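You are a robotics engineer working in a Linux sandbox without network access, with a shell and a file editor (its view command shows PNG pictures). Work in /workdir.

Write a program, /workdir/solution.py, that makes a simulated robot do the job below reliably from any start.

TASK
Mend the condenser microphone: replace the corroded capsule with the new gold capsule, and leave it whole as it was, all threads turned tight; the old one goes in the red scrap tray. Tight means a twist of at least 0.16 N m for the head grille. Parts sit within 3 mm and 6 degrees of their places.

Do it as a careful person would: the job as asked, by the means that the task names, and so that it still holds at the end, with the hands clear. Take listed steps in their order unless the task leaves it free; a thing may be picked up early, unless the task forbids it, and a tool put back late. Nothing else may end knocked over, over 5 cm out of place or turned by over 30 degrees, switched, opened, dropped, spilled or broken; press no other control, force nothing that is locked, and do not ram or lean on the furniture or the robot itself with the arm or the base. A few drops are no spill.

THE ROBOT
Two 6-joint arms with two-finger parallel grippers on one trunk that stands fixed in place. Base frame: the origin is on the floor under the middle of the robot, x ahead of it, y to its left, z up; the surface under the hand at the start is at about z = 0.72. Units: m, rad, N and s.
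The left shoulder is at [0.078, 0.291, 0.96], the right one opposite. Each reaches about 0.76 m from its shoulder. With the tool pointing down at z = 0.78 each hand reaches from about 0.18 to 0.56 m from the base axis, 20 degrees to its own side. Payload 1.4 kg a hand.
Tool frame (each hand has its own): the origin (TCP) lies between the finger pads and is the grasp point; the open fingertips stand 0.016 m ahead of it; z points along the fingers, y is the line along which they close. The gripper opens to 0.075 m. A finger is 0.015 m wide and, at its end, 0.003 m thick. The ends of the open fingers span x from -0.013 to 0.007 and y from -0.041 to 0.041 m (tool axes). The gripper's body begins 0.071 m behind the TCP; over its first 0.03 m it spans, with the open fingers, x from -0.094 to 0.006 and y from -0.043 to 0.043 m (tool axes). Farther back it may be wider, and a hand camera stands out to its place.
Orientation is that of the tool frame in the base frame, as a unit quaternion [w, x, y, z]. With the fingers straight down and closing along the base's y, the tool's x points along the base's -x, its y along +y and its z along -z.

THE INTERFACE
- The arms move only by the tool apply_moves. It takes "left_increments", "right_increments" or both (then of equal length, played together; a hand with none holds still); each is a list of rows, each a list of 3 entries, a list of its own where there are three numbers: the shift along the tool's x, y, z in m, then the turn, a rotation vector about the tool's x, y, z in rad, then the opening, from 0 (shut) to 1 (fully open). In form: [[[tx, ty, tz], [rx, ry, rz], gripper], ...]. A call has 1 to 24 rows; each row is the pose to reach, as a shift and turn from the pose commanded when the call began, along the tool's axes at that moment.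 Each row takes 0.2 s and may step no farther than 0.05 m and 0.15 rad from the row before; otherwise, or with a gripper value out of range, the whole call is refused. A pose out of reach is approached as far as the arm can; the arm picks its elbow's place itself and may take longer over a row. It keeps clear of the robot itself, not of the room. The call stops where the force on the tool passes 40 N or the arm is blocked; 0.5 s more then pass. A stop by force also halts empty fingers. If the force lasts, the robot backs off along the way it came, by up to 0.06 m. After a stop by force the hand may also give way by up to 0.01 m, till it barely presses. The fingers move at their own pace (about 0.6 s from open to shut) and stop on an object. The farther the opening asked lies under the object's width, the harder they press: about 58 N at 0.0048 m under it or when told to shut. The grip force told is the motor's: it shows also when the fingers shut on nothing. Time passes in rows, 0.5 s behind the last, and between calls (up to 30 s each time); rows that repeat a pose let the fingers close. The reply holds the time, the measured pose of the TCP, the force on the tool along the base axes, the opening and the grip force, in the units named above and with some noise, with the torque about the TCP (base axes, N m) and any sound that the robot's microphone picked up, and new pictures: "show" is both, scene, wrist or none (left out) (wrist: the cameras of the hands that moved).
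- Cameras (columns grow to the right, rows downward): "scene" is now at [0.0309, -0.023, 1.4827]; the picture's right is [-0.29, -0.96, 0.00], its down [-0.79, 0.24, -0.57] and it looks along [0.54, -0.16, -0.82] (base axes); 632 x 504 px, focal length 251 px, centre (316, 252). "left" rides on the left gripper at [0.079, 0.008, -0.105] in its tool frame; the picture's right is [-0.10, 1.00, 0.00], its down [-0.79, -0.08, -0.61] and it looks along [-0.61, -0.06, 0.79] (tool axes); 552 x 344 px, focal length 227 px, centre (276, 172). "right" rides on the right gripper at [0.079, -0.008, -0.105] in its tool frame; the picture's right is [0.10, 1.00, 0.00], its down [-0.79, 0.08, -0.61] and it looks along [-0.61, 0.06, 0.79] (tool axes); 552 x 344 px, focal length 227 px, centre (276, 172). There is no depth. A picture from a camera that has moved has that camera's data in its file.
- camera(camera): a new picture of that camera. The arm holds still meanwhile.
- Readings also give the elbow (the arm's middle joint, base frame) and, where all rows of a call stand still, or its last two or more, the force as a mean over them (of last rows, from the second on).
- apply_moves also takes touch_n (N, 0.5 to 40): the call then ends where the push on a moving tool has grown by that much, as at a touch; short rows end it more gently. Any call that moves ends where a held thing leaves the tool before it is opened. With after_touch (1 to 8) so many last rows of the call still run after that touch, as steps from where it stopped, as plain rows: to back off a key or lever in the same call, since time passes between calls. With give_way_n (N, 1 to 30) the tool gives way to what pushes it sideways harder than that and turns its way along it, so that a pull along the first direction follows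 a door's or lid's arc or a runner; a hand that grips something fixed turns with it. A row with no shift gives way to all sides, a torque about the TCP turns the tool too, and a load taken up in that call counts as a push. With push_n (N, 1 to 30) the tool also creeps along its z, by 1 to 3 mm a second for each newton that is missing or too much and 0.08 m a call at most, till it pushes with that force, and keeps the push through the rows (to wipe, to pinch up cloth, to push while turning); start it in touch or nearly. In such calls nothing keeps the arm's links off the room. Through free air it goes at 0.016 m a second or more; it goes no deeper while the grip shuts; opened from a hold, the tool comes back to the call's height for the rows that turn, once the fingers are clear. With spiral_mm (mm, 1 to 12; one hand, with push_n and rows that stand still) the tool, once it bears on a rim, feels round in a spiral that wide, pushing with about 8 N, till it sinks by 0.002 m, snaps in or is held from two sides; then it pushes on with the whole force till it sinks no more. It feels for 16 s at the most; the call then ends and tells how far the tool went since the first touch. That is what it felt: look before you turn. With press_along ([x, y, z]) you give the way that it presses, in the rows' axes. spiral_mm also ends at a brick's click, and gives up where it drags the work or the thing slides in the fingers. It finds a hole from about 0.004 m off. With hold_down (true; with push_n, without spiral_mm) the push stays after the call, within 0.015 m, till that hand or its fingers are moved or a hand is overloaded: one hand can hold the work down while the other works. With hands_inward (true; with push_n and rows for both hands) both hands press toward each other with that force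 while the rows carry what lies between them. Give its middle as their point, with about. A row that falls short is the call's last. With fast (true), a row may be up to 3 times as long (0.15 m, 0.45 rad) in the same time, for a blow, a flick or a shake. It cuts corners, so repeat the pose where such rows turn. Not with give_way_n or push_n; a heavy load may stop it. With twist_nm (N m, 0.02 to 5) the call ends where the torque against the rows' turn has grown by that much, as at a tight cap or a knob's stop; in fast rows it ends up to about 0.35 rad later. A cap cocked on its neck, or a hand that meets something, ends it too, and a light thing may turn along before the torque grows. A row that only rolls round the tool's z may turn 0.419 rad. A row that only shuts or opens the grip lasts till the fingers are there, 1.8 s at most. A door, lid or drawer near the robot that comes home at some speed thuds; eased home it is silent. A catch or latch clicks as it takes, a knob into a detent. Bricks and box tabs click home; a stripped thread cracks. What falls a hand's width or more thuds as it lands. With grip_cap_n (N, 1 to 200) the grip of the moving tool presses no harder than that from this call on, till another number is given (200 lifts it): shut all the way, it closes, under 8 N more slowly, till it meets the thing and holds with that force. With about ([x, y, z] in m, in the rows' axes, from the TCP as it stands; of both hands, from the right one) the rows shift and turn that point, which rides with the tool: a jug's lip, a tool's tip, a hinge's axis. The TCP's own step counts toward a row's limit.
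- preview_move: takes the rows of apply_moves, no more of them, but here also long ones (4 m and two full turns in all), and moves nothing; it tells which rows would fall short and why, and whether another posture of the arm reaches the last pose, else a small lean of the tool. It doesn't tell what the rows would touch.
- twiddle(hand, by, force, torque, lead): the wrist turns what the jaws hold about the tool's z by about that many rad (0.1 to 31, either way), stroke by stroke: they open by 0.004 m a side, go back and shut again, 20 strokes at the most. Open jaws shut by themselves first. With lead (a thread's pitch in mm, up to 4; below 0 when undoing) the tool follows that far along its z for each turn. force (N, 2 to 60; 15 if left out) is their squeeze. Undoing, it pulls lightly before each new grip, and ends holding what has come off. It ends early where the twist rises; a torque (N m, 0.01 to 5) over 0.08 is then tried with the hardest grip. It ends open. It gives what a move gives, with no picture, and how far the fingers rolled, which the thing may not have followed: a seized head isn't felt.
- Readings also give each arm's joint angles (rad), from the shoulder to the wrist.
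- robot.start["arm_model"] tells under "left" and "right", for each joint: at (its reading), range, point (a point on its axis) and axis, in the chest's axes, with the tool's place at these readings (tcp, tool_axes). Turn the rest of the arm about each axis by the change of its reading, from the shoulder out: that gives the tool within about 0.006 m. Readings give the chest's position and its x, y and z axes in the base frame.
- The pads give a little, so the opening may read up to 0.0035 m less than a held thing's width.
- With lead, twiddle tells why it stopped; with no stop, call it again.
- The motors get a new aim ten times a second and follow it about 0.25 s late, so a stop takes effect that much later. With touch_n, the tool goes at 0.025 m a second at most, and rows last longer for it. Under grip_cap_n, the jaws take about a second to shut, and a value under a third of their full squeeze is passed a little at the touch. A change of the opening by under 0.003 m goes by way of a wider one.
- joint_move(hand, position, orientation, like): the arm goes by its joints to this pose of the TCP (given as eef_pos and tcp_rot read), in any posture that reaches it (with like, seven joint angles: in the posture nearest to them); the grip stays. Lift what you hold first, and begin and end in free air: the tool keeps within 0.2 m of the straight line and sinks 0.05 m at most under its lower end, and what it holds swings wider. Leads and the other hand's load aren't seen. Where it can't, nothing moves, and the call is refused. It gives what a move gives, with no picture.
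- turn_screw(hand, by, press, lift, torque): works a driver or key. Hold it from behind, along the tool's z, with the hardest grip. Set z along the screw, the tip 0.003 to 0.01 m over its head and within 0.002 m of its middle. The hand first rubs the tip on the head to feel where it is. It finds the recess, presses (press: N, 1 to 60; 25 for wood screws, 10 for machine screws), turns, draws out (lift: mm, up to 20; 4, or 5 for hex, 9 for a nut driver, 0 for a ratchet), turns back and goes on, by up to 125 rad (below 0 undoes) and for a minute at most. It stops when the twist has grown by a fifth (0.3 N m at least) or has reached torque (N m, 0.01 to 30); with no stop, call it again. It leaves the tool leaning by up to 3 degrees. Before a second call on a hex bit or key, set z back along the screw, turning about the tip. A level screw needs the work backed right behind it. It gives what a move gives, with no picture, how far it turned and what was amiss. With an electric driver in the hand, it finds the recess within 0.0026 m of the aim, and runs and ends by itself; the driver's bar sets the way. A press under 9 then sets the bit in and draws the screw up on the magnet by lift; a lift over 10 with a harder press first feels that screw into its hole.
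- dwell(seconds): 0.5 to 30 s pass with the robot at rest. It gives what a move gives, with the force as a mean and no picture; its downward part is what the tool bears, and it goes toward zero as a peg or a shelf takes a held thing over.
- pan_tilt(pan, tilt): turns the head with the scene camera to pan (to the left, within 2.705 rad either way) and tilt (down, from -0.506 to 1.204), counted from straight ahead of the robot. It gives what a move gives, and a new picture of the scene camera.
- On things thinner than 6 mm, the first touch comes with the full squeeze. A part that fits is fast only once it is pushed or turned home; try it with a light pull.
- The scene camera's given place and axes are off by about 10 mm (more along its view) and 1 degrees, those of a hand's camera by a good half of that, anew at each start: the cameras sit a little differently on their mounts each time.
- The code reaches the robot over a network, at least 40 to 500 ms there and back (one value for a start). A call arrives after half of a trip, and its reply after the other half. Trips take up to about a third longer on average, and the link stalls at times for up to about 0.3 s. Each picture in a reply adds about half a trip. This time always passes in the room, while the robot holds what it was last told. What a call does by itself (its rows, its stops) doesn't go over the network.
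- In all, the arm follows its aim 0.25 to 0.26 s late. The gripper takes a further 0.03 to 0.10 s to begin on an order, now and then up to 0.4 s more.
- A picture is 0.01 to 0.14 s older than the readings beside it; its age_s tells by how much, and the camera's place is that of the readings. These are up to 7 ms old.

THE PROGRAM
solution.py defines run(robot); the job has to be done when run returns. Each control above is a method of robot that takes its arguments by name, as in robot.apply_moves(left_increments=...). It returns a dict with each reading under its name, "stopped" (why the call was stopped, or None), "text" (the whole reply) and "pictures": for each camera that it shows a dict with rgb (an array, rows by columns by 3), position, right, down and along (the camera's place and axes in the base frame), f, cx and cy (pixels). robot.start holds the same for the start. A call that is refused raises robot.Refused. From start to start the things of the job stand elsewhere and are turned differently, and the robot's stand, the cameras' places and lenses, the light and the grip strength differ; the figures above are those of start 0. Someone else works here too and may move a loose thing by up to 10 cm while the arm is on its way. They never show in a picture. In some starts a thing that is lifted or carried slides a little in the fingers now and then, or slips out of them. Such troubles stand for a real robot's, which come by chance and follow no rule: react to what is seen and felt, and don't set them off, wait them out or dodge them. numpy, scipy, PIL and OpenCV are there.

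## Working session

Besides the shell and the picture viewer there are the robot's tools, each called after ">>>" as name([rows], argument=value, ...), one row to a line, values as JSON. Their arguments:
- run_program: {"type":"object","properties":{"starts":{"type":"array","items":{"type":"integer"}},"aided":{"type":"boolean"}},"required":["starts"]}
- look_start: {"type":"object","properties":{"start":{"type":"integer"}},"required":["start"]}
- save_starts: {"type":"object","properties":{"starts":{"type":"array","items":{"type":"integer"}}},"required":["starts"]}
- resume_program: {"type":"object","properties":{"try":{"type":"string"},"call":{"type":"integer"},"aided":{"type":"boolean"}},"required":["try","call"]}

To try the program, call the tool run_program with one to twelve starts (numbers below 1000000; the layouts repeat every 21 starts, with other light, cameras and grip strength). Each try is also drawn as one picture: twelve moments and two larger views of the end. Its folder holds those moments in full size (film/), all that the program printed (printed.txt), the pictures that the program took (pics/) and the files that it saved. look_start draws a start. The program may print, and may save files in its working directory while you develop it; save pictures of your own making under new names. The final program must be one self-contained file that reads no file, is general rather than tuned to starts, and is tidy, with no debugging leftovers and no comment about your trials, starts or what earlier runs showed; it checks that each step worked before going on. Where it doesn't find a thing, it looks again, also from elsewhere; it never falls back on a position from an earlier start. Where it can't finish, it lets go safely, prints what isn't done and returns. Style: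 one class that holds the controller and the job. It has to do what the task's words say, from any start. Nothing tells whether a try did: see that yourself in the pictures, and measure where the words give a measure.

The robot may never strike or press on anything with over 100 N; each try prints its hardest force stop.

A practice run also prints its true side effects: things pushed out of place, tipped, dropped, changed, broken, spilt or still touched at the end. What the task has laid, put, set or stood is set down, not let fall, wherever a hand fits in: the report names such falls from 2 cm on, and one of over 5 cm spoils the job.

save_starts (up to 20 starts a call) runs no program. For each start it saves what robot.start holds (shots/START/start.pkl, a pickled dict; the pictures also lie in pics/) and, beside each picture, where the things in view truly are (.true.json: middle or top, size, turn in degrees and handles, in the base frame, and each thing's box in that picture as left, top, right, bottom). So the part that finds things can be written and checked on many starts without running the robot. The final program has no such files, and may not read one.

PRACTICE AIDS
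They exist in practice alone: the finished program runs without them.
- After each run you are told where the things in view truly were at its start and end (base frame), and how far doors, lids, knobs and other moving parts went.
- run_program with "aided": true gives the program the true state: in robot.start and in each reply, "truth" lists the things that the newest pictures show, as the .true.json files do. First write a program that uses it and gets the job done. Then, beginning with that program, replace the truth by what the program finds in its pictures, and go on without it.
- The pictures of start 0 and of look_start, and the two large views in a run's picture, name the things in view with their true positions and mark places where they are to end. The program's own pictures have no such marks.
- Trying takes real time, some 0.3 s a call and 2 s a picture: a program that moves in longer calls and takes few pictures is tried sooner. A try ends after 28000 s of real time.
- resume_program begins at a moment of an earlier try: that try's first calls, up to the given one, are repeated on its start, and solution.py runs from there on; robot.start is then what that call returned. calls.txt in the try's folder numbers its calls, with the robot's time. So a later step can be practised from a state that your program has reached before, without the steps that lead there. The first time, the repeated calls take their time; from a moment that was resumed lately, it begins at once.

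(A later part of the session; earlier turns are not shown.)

```bash
cd /workdir; ls; wc -l sol/*.py dev/*.py; cat sol/00_head.py sol/10_kin.py sol/20_motion.py
```

```text
dev
pics
runs
shots
sol
solution.py
start0
tmp
   143 sol/00_head.py
    85 sol/10_kin.py
   131 sol/20_motion.py
   157 sol/30_calib.py
   169 sol/40_fit.py
   232 sol/50_find.py
   198 sol/60_plan.py
   376 sol/70_job.py
    15 dev/apex.py
    75 dev/ba.py
    57 dev/base.py
    67 dev/base2.py
    13 dev/crop.py
    34 dev/data.py
    44 dev/devkit.py
    37 dev/dims.py
    29 dev/e1.py
    33 dev/e2.py
    20 dev/e3.py
    26 dev/e4.py
    17 dev/e5.py
    35 dev/errfit.py
    32 dev/kin.py
     7 dev/load.py
    15 dev/mont.py
    21 dev/plat.py
    22 dev/reach.py
    14 dev/res.py
    10 dev/sv.py
    16 dev/tcal.py
    23 dev/viz.py
    22 dev/x1.py
    16 dev/x2.py
    35 dev/x3.py
    34 dev/x4.py
    25 dev/x5.py
    33 dev/x6.py
    23 dev/x7.py
     5 dev/x8.py
  2346 total
"""Mend the condenser microphone: swap its corroded capsule for the gold one."""
from types import SimpleNamespace as Record

import cv2
import numpy as np
from scipy import ndimage
from scipy.optimize import least_squares
from scipy.spatial import cKDTree
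from scipy.spatial.transform import Rotation

UP = np.array([0.0, 0.0, 1.0])
TABLE = 0.72
FULL_OPEN = 0.075
JOINTS = [0, 1, 3, 4, 5, 6]
# How far friction lets each joint rest from its command (rad).
FRICTION = np.array([0.008, 0.025, 0.024, 0.027, 0.019, 0.017])
STIFFNESS = np.array([75.0, 75.0, 75.0, 10.0, 10.0, 5.0])
SHOULDER, ROLL = np.eye(6)[1], np.eye(6)[5]
# Signs with which the joints' dithers largely cancel at the tool.
DITHER = np.array([1, 1, -1, 1, 1, 1])
FINGERTIP = np.array([0.003, 0.0395, 0.016])
# Tool poses (x, y, z, yaw, lean) of the left hand for its calibration; mirrored for the right.
SURVEY = [(0.27, 0.22, 0.97, -0.2, 0.15), (0.30, 0.05, 0.99, -0.3, 0.5), (0.36, 0.03, 0.97, 0.6, 0.3),
          (0.46, 0.08, 0.99, 0.1, 0.65), (0.47, 0.16, 0.97, -0.6, 0.4), (0.36, 0.20, 1.05, -0.9, 0.7),
          (0.35, 0.14, 0.98, 0.1, 0.75), (0.32, 0.28, 1.05, 0.5, 0.7), (0.43, 0.30, 0.97, 0.4, 0.3),
          (0.48, 0.36, 0.99, -0.3, 0.7), (0.42, 0.42, 0.97, -0.9, 0.35), (0.30, 0.42, 0.98, -0.7, 0.6),
          (0.25, 0.45, 0.98, 0.0, 0.2)]
LOOKOUTS = [(0, 2, 10), (1, 12, 11), (4, 8, 6)]
# The wrist rolls about a line this far beside the TCP, so the grille is turned there.
ROLL_AXIS = np.array([-0.044, 0.0, -0.009])

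# Outline of one finger, y counted from its pad, and of the gripper's body (tool axes).
FINGER = np.array([(0.005, 0, 0.016), (0.005, 0.003, 0.016), (-0.003, 0, 0.016), (0.006, 0.017, -0.045),
                   (0.006, 0.028, -0.066), (-0.02, 0, -0.003), (-0.094, 0, -0.07)])
PALM = np.array([(x, y, z) for x in (-0.094, 0.008) for y in (-0.046, 0.046) for z in (-0.11, -0.063)])

# Brightness, yellowness and glitter of the surfaces, the table's being (1, 0, 0).
TONES = dict(table=(1.0, 0, 0), black=(0.33, 0, 0), green=(0.36, 0, 0), mesh=(0.4, 0, 0), steel=(0.85, 0, 0),
             band=(0.7, 0, 0), dome=(0.9, 0, 1), white=(1.05, 0, 0), gold=(0.75, 0.7, 0), hole=(0.45, 0.1, 0))
# Things are made of frustums: surface, radius at each end, and the ends (a number is a height on the axis).
BODY = [("black", 0.0458, 0.0458, 0.0023, 0.0138), ("black", 0.0302, 0.0302, 0.0138, 0.0407),
        ("steel", 0.026, 0.026, 0.0407, 0.098), ("black", 0.0262, 0.0262, 0.0824, 0.086),
        ("gold", 0.0227, 0.0227, 0.098, 0.1037), ("gold", 0.0227, 0.0222, 0.1037, 0.1049),
        ("white", 0.0113, 0.0113, 0.1049, 0.113), ("hole", 0.0064, 0.0064, 0.113, 0.1131)]
GRILLE = [("band", 0.0265, 0.0265, -0.0333, -0.0196), ("mesh", 0.0265, 0.0263, -0.0196, 0.0215),
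          ("band", 0.0263, 0.0258, 0.0215, 0.0307), ("dome", 0.0258, 0.0258, 0.0307, 0.0308)]
STEM = [("gold", 0.0055, 0.0055, -0.0315, -0.0241), ("black", 0.0097, 0.0097, -0.0241, -0.021),
        ("black", 0.0097, 0.005, -0.021, -0.015)]
DISC = (0.01685, 0.01685, (0, -0.0041, 0), (0, 0.0041, 0))
# Heights over the table of the middles of the screwed-down grille and of the seated capsule's disc.
GRILLE_SEAT, CAPSULE_SEAT = 0.1313, 0.1378
WHOLE = BODY[:4] + [(name, first, last, low + GRILLE_SEAT, high + GRILLE_SEAT) for name, first, last, low, high in GRILLE]
# Ways to rest on the table: height of the thing's origin, its tilt, and how many headings look different.
CAPSULE_RESTS = [(0.0317, (0, 0, 0), 8), (0.0063, (1.70, 0, 0), 16), (0.01685, (0, 1.21, 0), 16)]
GRILLE_RESTS = [(0.0333, (0, 0, 0), 1), (0.0265, (np.pi / 2, 0, 0), 16), (0.0333, (np.pi, 0, 0), 1)]
# The height of the grille's foot where it meets the boss, and where it sits on the start of the thread.
BOSS_TOP, THREAD_START = 0.105, 0.1033
TRAY = np.array([0.13, 0.11, 0.025])

CELL = 0.004
GRID = np.stack(np.meshgrid(np.arange(0.16, 0.8, CELL), np.arange(-0.56, 0.68, CELL), [0.0], indexing="ij"), -1)[:, :, 0]


def unit(v):
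    v = np.asarray(v, float)
    return v / np.maximum(np.linalg.norm(v, axis=-1, keepdims=True), 1e-12)


def wrap(angle, period=2 * np.pi):
    return (angle + period / 2) % period - period / 2


def ramp(value, zero, one):
    return np.clip((value - zero) / (one - zero), 0, 1)


def lattice(*axes):
    return np.stack(np.meshgrid(*axes, indexing="ij"), -1).reshape(-1, len(axes))


def cross(a, b):
    return np.stack([a[..., 1] * b[..., 2] - a[..., 2] * b[..., 1],
                     a[..., 2] * b[..., 0] - a[..., 0] * b[..., 2],
                     a[..., 0] * b[..., 1] - a[..., 1] * b[..., 0]], -1)


def turn(rotvec):
    return cv2.Rodrigues(np.array(rotvec, float))[0]


def rotvec_of(matrix):
    return Rotation.from_matrix(matrix).as_rotvec()


def heading(angle):
    return np.array([np.cos(angle), np.sin(angle), 0.0])


def bearing(v):
    return np.arctan2(v[1], v[0])


def wires(corners, count=5):
    """Points along all lines between the corners."""
    return np.vstack([np.linspace(a, b, count) for i, a in enumerate(corners) for b in corners[:i]])


def tool_axes(yaw, lean=0.0, roll=0.0):
    """Fingers down, leaning by lean toward the heading yaw; the camera trails on the other side."""
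    return turn([0, 0, yaw]) @ turn([0, -lean, 0]) @ np.diag([-1.0, 1.0, -1.0]) @ turn([0, 0, roll])


FINGER_WIRES, PALM_WIRES = wires(FINGER), wires(PALM, 4)


class MicrophoneMender:
    """Controller for the two soft arms, and the repair job done with them."""

    class Trouble(Exception):
        """The job cannot go on."""

    class Setback(Trouble):
        """A step went wrong; what is known has been updated, and it may be tried again."""

    def __init__(self, robot):
        self.robot = robot
        self.state = robot.start
        self.arms = {side: self.make_arm(side) for side in ("left", "right")}
        self.left = self.arms["left"]
        self.mic = self.make_thing("microphone", WHOLE, "dark", [(0.0, (0, 0, 0), 1)], heart=0.012)
        self.grille = self.make_thing("grille", GRILLE, "dark", GRILLE_RESTS, on="thread", width=0.05, squeeze=30,
                                      opening=0.075, seat=THREAD_START + 0.0333, play=0.01)
        self.old, self.gold = (
            self.make_thing(name, STEM + [(colour,) + DISC], stain, CAPSULE_RESTS, on=on, width=0.0325, squeeze=200,
                            opening=0.054, seat=CAPSULE_SEAT, play=0.06)
            for name, colour, stain, on in (("corroded capsule", "green", "dark", "mic"), ("gold capsule", "gold", "gold", "lost")))
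        self.things = [self.mic, self.grille, self.old, self.gold]
        self.tray = Record(p=None, R=None)
        self.level = TABLE
        self.table = np.ones(GRID.shape[:2], bool)
        self.clutter = np.zeros((0, 3))
        self.facing = self.badge = None
        self.heard = ""

    # ------------------------------------------------------------------ kinematics

    def make_arm(self, side):
        start = self.robot.start
        model = start["arm_model"][side]
        chest, axes = np.array(start["chest position"]), np.array(start["chest axes"]).T
        arm = Record(
            side=side,
            at=np.array(model["at"])[JOINTS],
            limits=np.array(model["range"])[JOINTS],
            points=np.array(model["point"])[JOINTS] @ axes.T + chest,
            axes=unit(np.array(model["axis"])[JOINTS] @ axes.T),
            tcp=axes @ model["tcp"] + chest,
            tcp_axes=Rotation.from_matrix(axes @ np.array(model["tool_axes"]).T).as_matrix(),
            offsets=np.zeros(6),
            shift=np.zeros(3),
            droop=np.array([0, -0.005, -0.006, 0, 0, 0]),
            calibrated=False,
            load=None,
            grip=min(1.0, start[side + "_width"] / FULL_OPEN))
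        picture = start["pictures"][side]
        p, R = self.read_pose(arm, start)
        arm.camera_at = R.T @ (picture["position"] - p)
        arm.camera_axes = Rotation.from_matrix(R.T @ self.picture_axes(picture)).as_matrix()
        arm.command = self.joints(arm, start)
        return arm

    @staticmethod
    def picture_axes(picture):
        return np.array([picture["right"], picture["down"], picture["along"]]).T

    @staticmethod
    def read_pose(arm, reply):
        w, x, y, z = reply[arm.side + "_tcp_rot"]
        return np.array(reply[arm.side + "_eef_pos"]), Rotation.from_quat([x, y, z, w]).as_matrix()

    @staticmethod
    def chain(arm, q):
        """Tool pose, Jacobian and joint places for the given joint angles."""
        R, t = np.eye(3), np.zeros(3)
        places, axes = np.empty((6, 3)), np.empty((6, 3))
        for i in range(6):
            places[i], axes[i] = R @ arm.points[i] + t, R @ arm.axes[i]
            R = R @ turn(arm.axes[i] * (q[i] - arm.at[i]))
            t = places[i] - R @ arm.points[i]
        p = R @ arm.tcp + t
        return p, R @ arm.tcp_axes, np.vstack([cross(axes, p - places).T, axes.T]), places

    def joints(self, arm, reply=None):
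        """Joint readings, sharpened with the finer reading of the tool pose."""
        reply = reply or self.state
        q = np.array(reply[arm.side + "_joint angles"])[JOINTS]
        p, R, J, _ = self.chain(arm, q)
        p_read, R_read = self.read_pose(arm, reply)
        weight = np.repeat([5.0, 0.75], 3)
        Jw = J * weight[:, None]
        gap = weight * np.r_[p_read - p, rotvec_of(R_read @ R.T)]
        return q + np.linalg.solve(Jw.T @ Jw + np.eye(6), Jw.T @ gap)

    def pose(self, arm, q=None):
        """Where the tool truly is at these joint readings (by default the present ones)."""
        p, R = self.chain(arm, (self.joints(arm) if q is None else q) + arm.offsets)[:2]
        return p + arm.shift, R

    def solve(self, arm, p, R, seed=None, margin=0.04):
        """Joint readings that truly put the tool at this pose, or None."""
        if seed is None:
            swing = bearing(p - arm.points[0]) - bearing(arm.tcp - arm.points[0])
            seed = [arm.at[0] + swing * arm.axes[0, 2], 1.0, 1.5, 0.4, 1.57, 0.0]
        q = np.array(seed, float)
        weight = np.repeat([1.0, 0.2], 3)
        for _ in range(40):
            p_now, R_now, J, _ = self.chain(arm, q + arm.offsets)
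            gap = weight * np.r_[p - arm.shift - p_now, cv2.Rodrigues(R @ R_now.T)[0].ravel()]
            if np.abs(gap).max() < 2e-5:
                return q
            Jw = J * weight[:, None]
            step = np.linalg.solve(Jw.T @ Jw + 1e-5 * np.eye(6), Jw.T @ gap)
            moved = np.clip(q + step * min(1.0, 0.5 / np.abs(step).max()),
                            arm.limits[:, 0] + margin, arm.limits[:, 1] - margin)
            if np.abs(moved - q).max() < 1e-5:
                break
            q = moved
        return None

    # ------------------------------------------------------------------ motion

    def call(self, name, **arguments):
        reply = getattr(self.robot, name)(**arguments)
        if "left_eef_pos" in reply:
            self.state = reply
        self.heard += str(reply.get("heard", ""))
        return reply

    def play(self, arm, path, grip=None, show=None, **options):
        """Command these joint angles row by row. grip is one opening, or one for each row."""
        grips = np.broadcast_to(arm.grip if grip is None else grip, len(path))
        path = np.clip(path, arm.limits[:, 0] + 0.003, arm.limits[:, 1] - 0.003)
        longest = np.array([0.045, 0.14]) * (3 if options.get("fast") else 1)
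        steps = []
        for before, q, opening in zip(np.vstack([arm.command, path]), path, grips):
            speed = self.chain(arm, (before + q) / 2)[2] @ (q - before)
            count = 1 + int(np.max(np.linalg.norm(speed.reshape(2, 3), axis=1) / longest))
            steps += [(part, float(opening)) for part in np.linspace(before, q, count + 1)[1:]]
        while steps:
            p0, R0 = self.chain(arm, arm.command)[:2]
            rows = []
            for q, opening in steps[:24]:
                p, R = self.chain(arm, q)[:2]
                rows.append([(R0.T @ (p - p0)).tolist(), rotvec_of(R0.T @ R).tolist(), opening])
            steps = steps[24:]
            if show and not steps:
                options["show"] = show
            reply = self.call("apply_moves", **{arm.side + "_increments": rows}, **options)
            arm.command, arm.grip = q, opening
            halted = reply["stopped"] or any("out of reach" in key for key in reply)
            if halted:
                arm.command = self.joints(arm)
            if arm.load and reply[arm.side + "_width"] < 0.6 * arm.load.width:
                thing, arm.load = arm.load, None
                thing.p, thing.on = self.pose(arm)[0], "lost"
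                raise self.Setback(f"the {thing.name} slipped out of the fingers")
            if halted and "twist_nm" in options:
                break
            if halted:
                raise self.Setback(f"the {arm.side} arm was stopped: {reply['stopped']}")
        return reply

    def sweep(self, arm, corners, step=0.035):
        """Rows along a joint path from the present command, eased at both ends."""
        corners = np.vstack([arm.command, corners])
        lengths = [0.0]
        for a, b in zip(corners, corners[1:]):
            speeds = [self.chain(arm, a + (b - a) * t)[2] @ (b - a) for t in (0.0, 0.5, 1.0)]
            lengths.append(1e-6 + max(max(np.linalg.norm(v[:3]) / step, np.linalg.norm(v[3:]) / (3.5 * step)) for v in speeds))
        along = np.cumsum(lengths)
        pace = np.ones(int(along[-1]) + 3)
        pace[[0, -1]] = 0.5
        marks = np.cumsum(pace) / pace.sum() * along[-1]
        return np.array([np.interp(marks, along, column) for column in corners.T]).T

    def travel(self, arm, corners, step=0.035, hold=2, **options):
        path = self.sweep(arm, corners, step)
        return self.play(arm, np.vstack([path] + [path[-1]] * hold), **options)

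    def shake_in(self, arm, q, chosen=1):
        """Come to rest at a command with a fading dither, which takes the chosen joints' friction out."""
        sizes = np.linspace(1.5, 0.7, 20) * np.tile([1, 1, -1, -1], 5)
        self.play(arm, [q + FRICTION * DITHER * chosen * size for size in sizes] + [q, q], fast=True)

    def settle(self, arm, q, tolerance=0.001, tries=3):
        """Bring the joint readings to q."""
        for _ in range(tries):
            self.shake_in(arm, q + arm.droop)
            miss = q - self.joints(arm)
            arm.droop = np.clip(arm.droop + 0.6 * miss, -0.05, 0.05)
            gap = self.chain(arm, q)[2] @ miss
            if np.linalg.norm(gap[:3] * [1, 1, 0.5]) < tolerance and np.linalg.norm(gap[3:]) < 8 * tolerance:
                break

    def glide(self, arm, path, hold=2, **options):
        """Follow joint readings closely, each joint led by its own friction."""
        path = np.vstack([self.joints(arm), path])
        lead = 0.9 * FRICTION * np.tanh(np.diff(path, axis=0) / 0.002)
        rows = path[1:] + arm.droop + lead
        return self.play(arm, np.vstack([rows] + [rows[-1]] * hold + [path[-1] + arm.droop]), **options)

    def set_grip(self, arm, width, force=None, **options):
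        if force:
            options["grip_cap_n"] = force
        return self.play(arm, [arm.command] * (4 if width == 0 else 2), np.clip(width / FULL_OPEN, 0, 1), **options)

    def way_up(self, arm, q, rise, pivot=np.zeros(3), spacing=0.01):
        """Joint readings that lift the tool straight up, leaning it about the pivot where the reach needs that."""
        p, R = self.pose(arm, q)
        side = unit(cross(p - arm.points[0], UP))
        for lean in (0.0, 0.08, 0.16, 0.24, 0.32):
            path = [q]
            for share in np.linspace(0, 1, 2 + int(rise / spacing))[1:]:
                tipped = turn(side * lean * ramp(share, 0.2, 1)) @ R
                path.append(self.solve(arm, p + UP * rise * share + (R - tipped) @ pivot, tipped, path[-1]))
                if path[-1] is None or path[-1][2] < min(0.55, q[2] - 0.05):
                    break
            else:
        return np.linspace(q, q - SHOULDER * rise / self.lever(arm, q), 2 + int(rise / spacing))

    def lever(self, arm, q):
        """How far the tool sinks for each radian of the shoulder."""
        return -self.chain(arm, q)[2][2, 1]

    def lower(self, arm, depth):
        """Sink by the shoulder alone, so that the other joints stay where friction holds them."""
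        q = self.joints(arm)
        start, end = (arm.command + SHOULDER * (q[1] + arm.droop[1] + lead - arm.command[1])
                      for lead in (0.7 * FRICTION[1], FRICTION[1] + depth / self.lever(arm, q)))
        self.play(arm, np.vstack([np.linspace(start, end, 2 + int(depth / 0.003)), end]))

    def press(self, arm, force):
        """Push straight down with about this force on what the tool rests on."""
        q = self.joints(arm)
        give = -force * self.chain(arm, q)[2][2] / STIFFNESS
        end = q + arm.droop + give + SHOULDER * FRICTION
        self.play(arm, np.vstack([np.linspace(arm.command, end, 6)[1:], end]))

    def wiggle(self, arm):
        """Stir the tool round in a small spiral by the wrist."""
        centre, angles = arm.command, np.arange(20) * np.pi / 3
        sizes = FRICTION[3:5] + np.linspace(0.003, 0.018, 20)[:, None]
        rows = np.tile(centre, (22, 1))
        rows[:20, 3:5] += sizes * np.c_[np.cos(angles), np.sin(angles)]
        self.play(arm, rows, fast=True)

    def relax(self, arm):
        self.play(arm, [self.joints(arm) + arm.droop] * 2)
```

```bash
cd /workdir; cat sol/30_calib.py sol/40_fit.py
```

```text
    # ------------------------------------------------------------------ self-calibration

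    def view_of(self, camera, reply):
        """A picture with the best known place of its camera."""
        picture = reply["pictures"][camera]
        view = Record(camera=camera, rgb=np.asarray(picture["rgb"]), f=picture["f"],
                      centre=np.array([picture["cx"], picture["cy"]], float),
                      q=self.joints(self.arms[camera], reply), width=reply[camera + "_width"], load=[])
        self.place_view(view)
        return view

    def place_view(self, view):
        arm = self.arms[view.camera]
        view.tool_p, view.tool_R = self.pose(arm, view.q)
        view.p, view.R = view.tool_p + view.tool_R @ arm.camera_at, view.tool_R @ arm.camera_axes

    @staticmethod
    def project(view, points):
        local = (points - view.p) @ view.R
        return view.centre + view.f * local[..., :2] / np.maximum(local[..., 2:], 1e-3)

    @staticmethod
    def local_rays(view, pixels):
        flat = (np.asarray(pixels, float) - view.centre) / view.f
        return unit(np.concatenate([flat, np.ones_like(flat[..., :1])], -1))

    def find_fingertips(self, arm, views):
        """The tips of the open fingers in the hand's pictures, and a mask of the gripper."""
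        light = np.percentile([view.rgb.mean(2) for view in views], 80, axis=0).astype(np.float32)
        mounted = Record(p=arm.camera_at, R=arm.camera_axes, f=views[0].f, centre=views[0].centre)
        tips, levels = [], []
        for u, v in self.project(mounted, FINGERTIP * [[1, -1, 1], [1, 1, 1]]).astype(int):
            patch = cv2.resize(light[v - 35:v + 45, u - 45:u + 45], None, fx=4, fy=4, interpolation=cv2.INTER_LINEAR)
            levels.append((np.percentile(patch, 3) + np.percentile(patch, 70)) / 2)
            labels, _ = ndimage.label(patch < levels[-1])
            finger = np.bincount(labels[-1], minlength=2)[1:].argmax() + 1
            rows, columns = np.nonzero(labels == finger)
            if len(rows) == 0:
                raise self.Trouble(f"the {arm.side} camera does not show its fingers")
            end = rows < rows.min() + 8
            tips.append([u - 45 + (columns[end].mean() + 0.5) / 4, v - 35 + rows.min() / 4])
        gripper = cv2.dilate((light < np.mean(levels)).astype(np.uint8), np.ones((9, 9), np.uint8))
        return np.array(tips), gripper

    def match_views(self, views, gripper):
        """Pairs of rays that meet the same spot of the room from two views."""
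        sift = cv2.SIFT_create(1500, contrastThreshold=0.015)
        rays, marks = [], []
        for view in views:
            keys, mark = sift.detectAndCompute(cv2.cvtColor(view.rgb, cv2.COLOR_RGB2GRAY), 1 - gripper)
            mark = np.zeros((0, 128), np.float32) if mark is None else mark
            rays.append(self.local_rays(view, np.array([key.pt for key in keys]).reshape(-1, 2) + 0.25))
            marks.append(np.sqrt(mark / mark.sum(1, keepdims=True)))
        matches = []
        for a in range(len(views)):
            for b in range(a):
                if min(len(rays[a]), len(rays[b])) < 20:
                    continue
                likeness = marks[a] @ marks[b].T
                best = likeness.argmax(1)
                second, first = np.sqrt(np.maximum(2 - 2 * np.partition(likeness, -2, 1)[:, -2:], 0)).T
                keep = (likeness.argmax(0)[best] == np.arange(len(best))) & (first < 0.75 * second)
                ra, rb = rays[a][keep], rays[b][best[keep]]
                normal = unit(cross(views[b].p - views[a].p, ra @ views[a].R.T))
                keep = np.abs((normal * (rb @ views[b].R.T)).sum(1)) < 0.15
                ra, rb = ra[keep], rb[keep]
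                if len(ra) < 15:
                    continue
                _, agree = cv2.findEssentialMat(ra[:, :2] / ra[:, 2:], rb[:, :2] / rb[:, 2:], np.eye(3),
                                                cv2.RANSAC, 0.999, 1.0 / views[a].f)
                if agree is not None and agree.sum() >= 12:
                    keep = np.flatnonzero(agree)
                    keep = keep[::1 + len(keep) // 120]
                    matches.append((a, b, ra[keep], rb[keep]))
        return matches

    def fit_calibration(self, arm, views):
        """Joint offsets and camera mount that make the views agree; returns the agreeing share."""
        tips, gripper = self.find_fingertips(arm, views)
        matches = self.match_views(views, gripper)
        if len(matches) < len(views):
            return 0.0
        f = views[0].f
        spread = np.r_[0.002, 0.012, 0.012, 0.04, 0.04, 0.04, [0.005] * 3, [0.008] * 3,
                       np.tile([0.0008, 0.0012, 0.0012, 0.002, 0.002, 0.002], len(views))]

        def mount(x):
            return arm.camera_at + x[6:9], turn(x[9:12]) @ arm.camera_axes

        def misses(x):
            at, axes = mount(x)
            cameras = []
            for view, slack in zip(views, x[12:].reshape(-1, 6)):
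                p, R = self.chain(arm, view.q + x[:6] + slack)[:2]
                cameras.append((p + R @ at, R @ axes))
            out = []
            for a, b, ra, rb in matches:
                base = cameras[b][0] - cameras[a][0]
                ra, rb = ra @ cameras[a][1].T, rb @ cameras[b][1].T
                na, nb = cross(base, ra), cross(base, rb)
                out.append(f * (na * rb).sum(1) / np.sqrt((na ** 2).sum(1) + (nb ** 2).sum(1) + 1e-6))
            return np.concatenate(out)

        def residuals(z, scale):
            x = np.r_[z, np.zeros(len(spread) - len(z))] * spread
            at, axes = mount(x)
            mounted = Record(p=at, R=axes, f=f, centre=views[0].centre)
            tip_miss = self.project(mounted, FINGERTIP * [[1, -1, 1], [1, 1, 1]]) - tips
            miss = misses(x) / scale
            return np.r_[np.sign(miss) * np.sqrt(np.log1p(miss ** 2)) * 0.6, tip_miss.ravel() / 0.3, z]

        z = np.zeros(12)
        for scale in (6.0, 1.5):
            z = least_squares(residuals, z, args=(scale,), max_nfev=15).x
        z = least_squares(residuals, np.r_[z, np.zeros(len(spread) - 12)], args=(0.4,), max_nfev=10).x
        x = z * spread
        agreeing = np.mean(np.abs(misses(x)) < 0.7)
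        if agreeing > 0.75:
            arm.offsets, (arm.camera_at, arm.camera_axes) = x[:6], mount(x)
            arm.calibrated = True
            for view in views:
                self.place_view(view)
            arm.landmarks = np.vstack([self.triangulate(views[a], views[b], ra, rb) for a, b, ra, rb in matches])
        return agreeing

    @staticmethod
    def triangulate(first, second, first_rays, second_rays):
        """The spots where well separated pairs of rays meet."""
        a, b, base = first_rays @ first.R.T, second_rays @ second.R.T, second.p - first.p
        normal = cross(a, b)
        size = np.linalg.norm(normal, axis=1) + 1e-9
        depth = (cross(base, b) * normal).sum(1) / size ** 2
        return (first.p + depth[:, None] * a)[(size > 0.15) & (depth > 0.05) & (np.abs(normal @ base) < 0.003 * size)]

    def table_colour(self, views):
        spots = lattice(np.arange(0.28, 0.56, 0.01), np.arange(-0.4, 0.45, 0.01), [TABLE])
        colours = np.vstack([self.sample(view.rgb, pixels)[(pixels[:, 1] < 0.85 * view.centre[1]) & np.all(
            (pixels > 2) & (pixels < 2 * view.centre - 2), axis=1)] for view in views for pixels in [self.project(view, spots)]])
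        return np.maximum(np.median(colours, axis=0), 5)

    def survey_joints(self, arm, x, y, z, yaw, lean):
        sign = 1 if arm.side == "left" else -1
        return self.solve(arm, np.array([x, sign * y, z]), tool_axes(sign * yaw, lean))

    def calibrate(self, arm):
        """Look round from above the table and learn where the hand and its camera truly are."""
        views = []
        for rise in (0.0, 0.03):
            for x, y, z, yaw, lean in SURVEY:
                q = self.survey_joints(arm, x, y, z + rise, yaw, lean)
                if q is not None:
                    views.append(self.view_of(arm.side, self.travel(arm, q, hold=3, grip=1.0, show="wrist")))
            if self.fit_calibration(arm, views) > 0.75:
                arm.white = self.table_colour(views)
                return [self.develop(view) for view in views]
        raise self.Trouble(f"the {arm.side} hand could not be calibrated")

    # ------------------------------------------------------------------ fitting shapes to pictures

    @staticmethod
    def make_shape(frustums):
        surfaces, first, last, *ends = zip(*frustums)
        start, end = (np.array([UP * spot if np.isscalar(spot) else spot for spot in spots]) for spots in ends)
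        length, axes = np.linalg.norm(end - start, axis=1), unit(end - start)
        skin = []
        for a, b, axis, near, far in zip(start, end, axes, first, last):
            across = unit(cross(axis, np.array([1.0, 0, 0])))
            for share in np.linspace(0, 1, 2 + int(np.linalg.norm(b - a) / 0.012)):
                radius = near + (far - near) * share
                skin += [a + (b - a) * share + turn(axis * angle) @ across * radius
                         for angle in np.linspace(0, 2 * np.pi, 8 if radius < 0.012 else 20, endpoint=False)]
        return Record(start=start, axis=axes, length=length, radius=np.array(first), skin=np.array(skin),
                      slope=(np.array(last) - first) / length, tone=np.array([TONES[name] for name in surfaces]))

    def make_thing(self, name, frustums, stain, rests, heart=0.0, on="lost", **handling):
        """heart is the height over its origin at which the thing shows its stain best."""
        return Record(name=name, shape=self.make_shape(frustums), stain=stain, rests=rests, heart=heart,
                      p=None, R=np.eye(3), on=on, home=False, **handling)

    def develop(self, view):
        """Add to a view its colours relative to the table's, their gradients, and where the hand hides it."""
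        height, width = view.rgb.shape[:2]

        def distance_from(*solids):
            mask = np.ones((height, width), np.uint8)
            for corners in solids:
                pixels = self.project(view, view.tool_p + corners @ view.tool_R.T) - 0.5
                cv2.fillConvexPoly(mask, cv2.convexHull(np.round(pixels).astype(np.int32)), 0)
            return cv2.distanceTransform(mask, cv2.DIST_L2, 3) - cv2.distanceTransform(1 - mask, cv2.DIST_L2, 3)

        finger = FINGER + [0, view.width / 2, 0]
        view.off_palm = distance_from(PALM)
        view.off_hand = distance_from(PALM, finger, finger * [1, -1, 1])
        view.colour = cv2.GaussianBlur((view.rgb / self.arms[view.camera].white).astype(np.float32), (0, 0), 0.6)
        tones = view.colour @ np.float32([[1 / 3, 1], [1 / 3, 0], [1 / 3, -1]])
        view.slopes = np.dstack([cv2.Scharr(tones, -1, 1, 0, scale=1 / 32), cv2.Scharr(tones, -1, 0, 1, scale=1 / 32)])
        view.soft_slopes = 1.5 * cv2.GaussianBlur(view.slopes, (0, 0), 1.3)
        return view

    @staticmethod
    def sample(image, pixels):
        """The image's values at these places; 0 outside it."""
        flat = np.clip(pixels.reshape(-1, 2) - 0.5, -9, 9999).astype(np.float32)
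        grid = np.pad(flat, ((0, 1024 - len(flat) % 1024), (0, 0))).reshape(-1, 1024, 2)
        values = cv2.remap(image, grid, None, cv2.INTER_LINEAR).reshape(-1, *image.shape[2:])
        return values[:len(flat)].reshape(pixels.shape[:-1] + image.shape[2:])

    @staticmethod
    def cast(things, eye, rays):
        """Distance and tone of the first surface that each ray meets (inf and the table's if none)."""
        depths, tones = [np.full((len(rays), 1), 9.0)], [[TONES["table"]]]
        for thing in things:
            shape = thing.shape
            origin, way = (eye - thing.p) @ thing.R - shape.start, rays @ thing.R
            level, climb = (origin * shape.axis).sum(1), way @ shape.axis.T + 1e-9
            radius, flare = shape.radius + shape.slope * level, shape.slope * climb
            a = 1 - climb ** 2 - flare ** 2 + 1e-9
            b = way @ origin.T - level * climb - radius * flare
            c = (origin ** 2).sum(1) - level ** 2 - radius ** 2
            t = np.array([(-b - np.sqrt(np.maximum(b * b - a * c, 0))) / a, -level / climb, (shape.length - level) / climb])
            inside = (t > 0) & (np.abs(level + t * climb - shape.length / 2) < shape.length / 2 + 1e-6)
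            depths.append(np.where(inside & ((a * t + 2 * b) * t + c < 1e-9), t, np.inf).min(0))
            tones.append(shape.tone)
        depths = np.hstack(depths)
        return depths.min(1), np.vstack(tones)[depths.argmin(1)]

    def outline(self, view, thing, others, spacing=2.0):
        """The visible edges of a thing: points in its own frame, their normals and the contrast across them."""
        shape, eye = thing.shape, (view.p - thing.p) @ thing.R
        points, tangents = [], []
        for start, axis, length, radius, slope in zip(shape.start, shape.axis, shape.length, shape.radius, shape.slope):
            level = (eye - start) @ axis
            toward = eye - start - level * axis + 1e-7
            u, v = unit(toward), unit(cross(axis, toward))
            pitch = spacing * np.linalg.norm(eye - start) / view.f
            for s in (0, length):
                count = 6 + int(2 * np.pi * (radius + slope * s) / pitch)
                angle = np.arange(count)[:, None] * 2 * np.pi / count
                points.append(start + s * axis + (radius + slope * s) * (np.cos(angle) * u + np.sin(angle) * v))
                tangents.append(np.cos(angle) * v - np.sin(angle) * u)
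            cosine = (radius + slope * level) / np.linalg.norm(toward)
            for side in (-1, 1) if abs(cosine) < 1 else ():
                out = cosine * u + side * np.sqrt(1 - cosine ** 2) * v
                s = np.arange(pitch / 2, length, pitch)[:, None]
                points.append(start + s * axis + (radius + slope * s) * out)
                tangents.append(np.tile(axis + slope * out, (len(s), 1)))
        points, tangents = np.vstack(points), np.vstack(tangents)
        spots = thing.p + points @ thing.R.T
        pixels = self.project(view, spots)
        along = unit(self.project(view, spots + 1e-4 * tangents @ thing.R.T) - pixels)
        normals = along[:, ::-1] * [1, -1]
        probes = np.vstack([pixels - 0.6 * normals, pixels, pixels + 0.6 * normals])
        depth, tone = self.cast([thing, *others, *view.load], view.p, self.local_rays(view, probes) @ view.R.T)
        depth, tone = depth.reshape(3, -1), tone.reshape(3, -1, 3)
        off_hand = self.sample(view.off_hand, pixels)
        in_tool = (spots - view.tool_p) @ view.tool_R
        before_finger = (off_hand < -3) & (np.abs(in_tool[:, 1]) < view.width / 2) & (in_tool[:, 2] < 0.04)
        tone[(depth > 8) & before_finger] = TONES["black"]
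        contrast, either_way = (tone[2] - tone[0])[:, :2], tone[2, :, 2] != tone[0, :, 2]
        contrast[either_way] = 0.3, 0
        contrast[:, 0] *= np.where(np.abs(contrast[:, 1]) > 0.3, 0.3, 1)
        size = np.linalg.norm(contrast, axis=1)
        keep = ((depth[1] > np.linalg.norm(spots - view.p, axis=1) - 0.0015) & (size > 0.25)
                & ((off_hand > 2.5) | before_finger) & (self.sample(view.off_palm, pixels) > 2.5))
        probe = (normals[:, :, None] * unit(contrast)[:, None, :]).reshape(-1, 4)
        return Record(points=points[keep], normals=normals[keep], probe=probe[keep], either_way=either_way[keep],
                      weight=np.minimum(size[keep] / 0.6, 1))

    def find_edges(self, view, edges, pixels, reach):
        """How far along its normal the picture's edge lies from each point, and how clear it is (0 to 1)."""
        offsets = np.arange(-reach - 0.5, reach + 0.6, 0.5)
        normals = edges.normals[:, None, None]
        grid = pixels[:, None, None] + offsets[:, None, None] * normals + np.arange(-2, 3)[:, None] * normals[..., ::-1] * [1, -1]
        slope = (self.sample(view.soft_slopes if reach > 3 else view.slopes, grid).mean(2) * edges.probe[:, None]).sum(2)
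        slope = np.where(edges.either_way[:, None], np.abs(slope), slope)
        middle = slope[:, 1:-1]
        peaks = np.where((middle >= slope[:, :-2]) & (middle > slope[:, 2:]), middle, 0)
        best = (peaks * np.exp(-(offsets[1:-1] / reach) ** 2)).argmax(1)
        rows = np.arange(len(best))
        left, top, right = (slope[rows, best + k] for k in range(3))
        shift = np.clip((right - left) / np.maximum(2 * top - left - right, 1e-6) / 4, -0.25, 0.25)
        return offsets[best + 1] + shift, np.clip((peaks[rows, best] - 0.02) / 0.04, 0, 1)

    def fit(self, thing, views, slack, others=(), axes=np.eye(3)):
        """A copy of the thing moved onto its edges in the views; slack is the doubt in its place and turn."""
        thing = Record(**vars(thing))
        p0, R0, frame = thing.p, thing.R, np.kron(np.eye(2), axes)
        for reach in (5, 3, 2, 2):
            found = []
            for view in views:
                edges = self.outline(view, thing, others)
                if len(edges.points):
                    pixels = self.project(view, thing.p + edges.points @ thing.R.T)
                    offset, clarity = self.find_edges(view, edges, pixels, reach)
                    found.append((view, edges, (pixels * edges.normals).sum(1) + offset, clarity))
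            thing.support, thing.seen = 0.0, sum(edges.weight.sum() for _, edges, _, _ in found)
            for _ in range(4 if found else 0):
                normal = frame @ np.diag(np.power(slack, -2.0)) @ frame.T
                pull = normal @ np.r_[p0 - thing.p, rotvec_of(R0 @ thing.R.T)]
                thing.support = 0.0
                for view, edges, target, clarity in found:
                    arms = edges.points @ thing.R.T
                    local = (thing.p + arms - view.p) @ view.R
                    flat = (local[:, :2] / local[:, 2:] * edges.normals).sum(1)
                    miss = target - edges.normals @ view.centre - view.f * flat
                    by_shift = view.f / local[:, 2:] * np.c_[edges.normals, -flat] @ view.R.T
                    J = np.c_[by_shift, cross(arms, by_shift)]
                    weight = edges.weight * clarity / (1 + (miss / (0.35 * reach)) ** 2) ** 2
                    normal, pull = normal + J.T @ (J * weight[:, None]), pull + J.T @ (weight * miss)
                    thing.support += (edges.weight * clarity)[np.abs(miss) < 1.2].sum() / (thing.seen + 5)
                step = np.linalg.solve(normal, pull)
                thing.p, thing.R = thing.p + step[:3], turn(step[3:]) @ thing.R
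        return thing

    def slide(self, thing, views, shifts, others=()):
        """The shift that lays the thing's edges best on the views', and a score for it."""
        scores, total = np.zeros(len(shifts)), 5.0
        for view in views:
            edges = self.outline(view, thing, others, spacing=3.0)
            pixels = self.project(view, (thing.p + edges.points @ thing.R.T) + shifts[:, None])
            slope = (self.sample(view.soft_slopes, pixels) * edges.probe).sum(2)
            slope = np.where(edges.either_way, np.abs(slope), slope)
            scores += np.clip(slope / 0.1, -0.5, 1) * (self.sample(view.off_hand, pixels) > 2) @ edges.weight
            total += edges.weight.sum()
        return shifts[scores.argmax()], scores.max() / total
```

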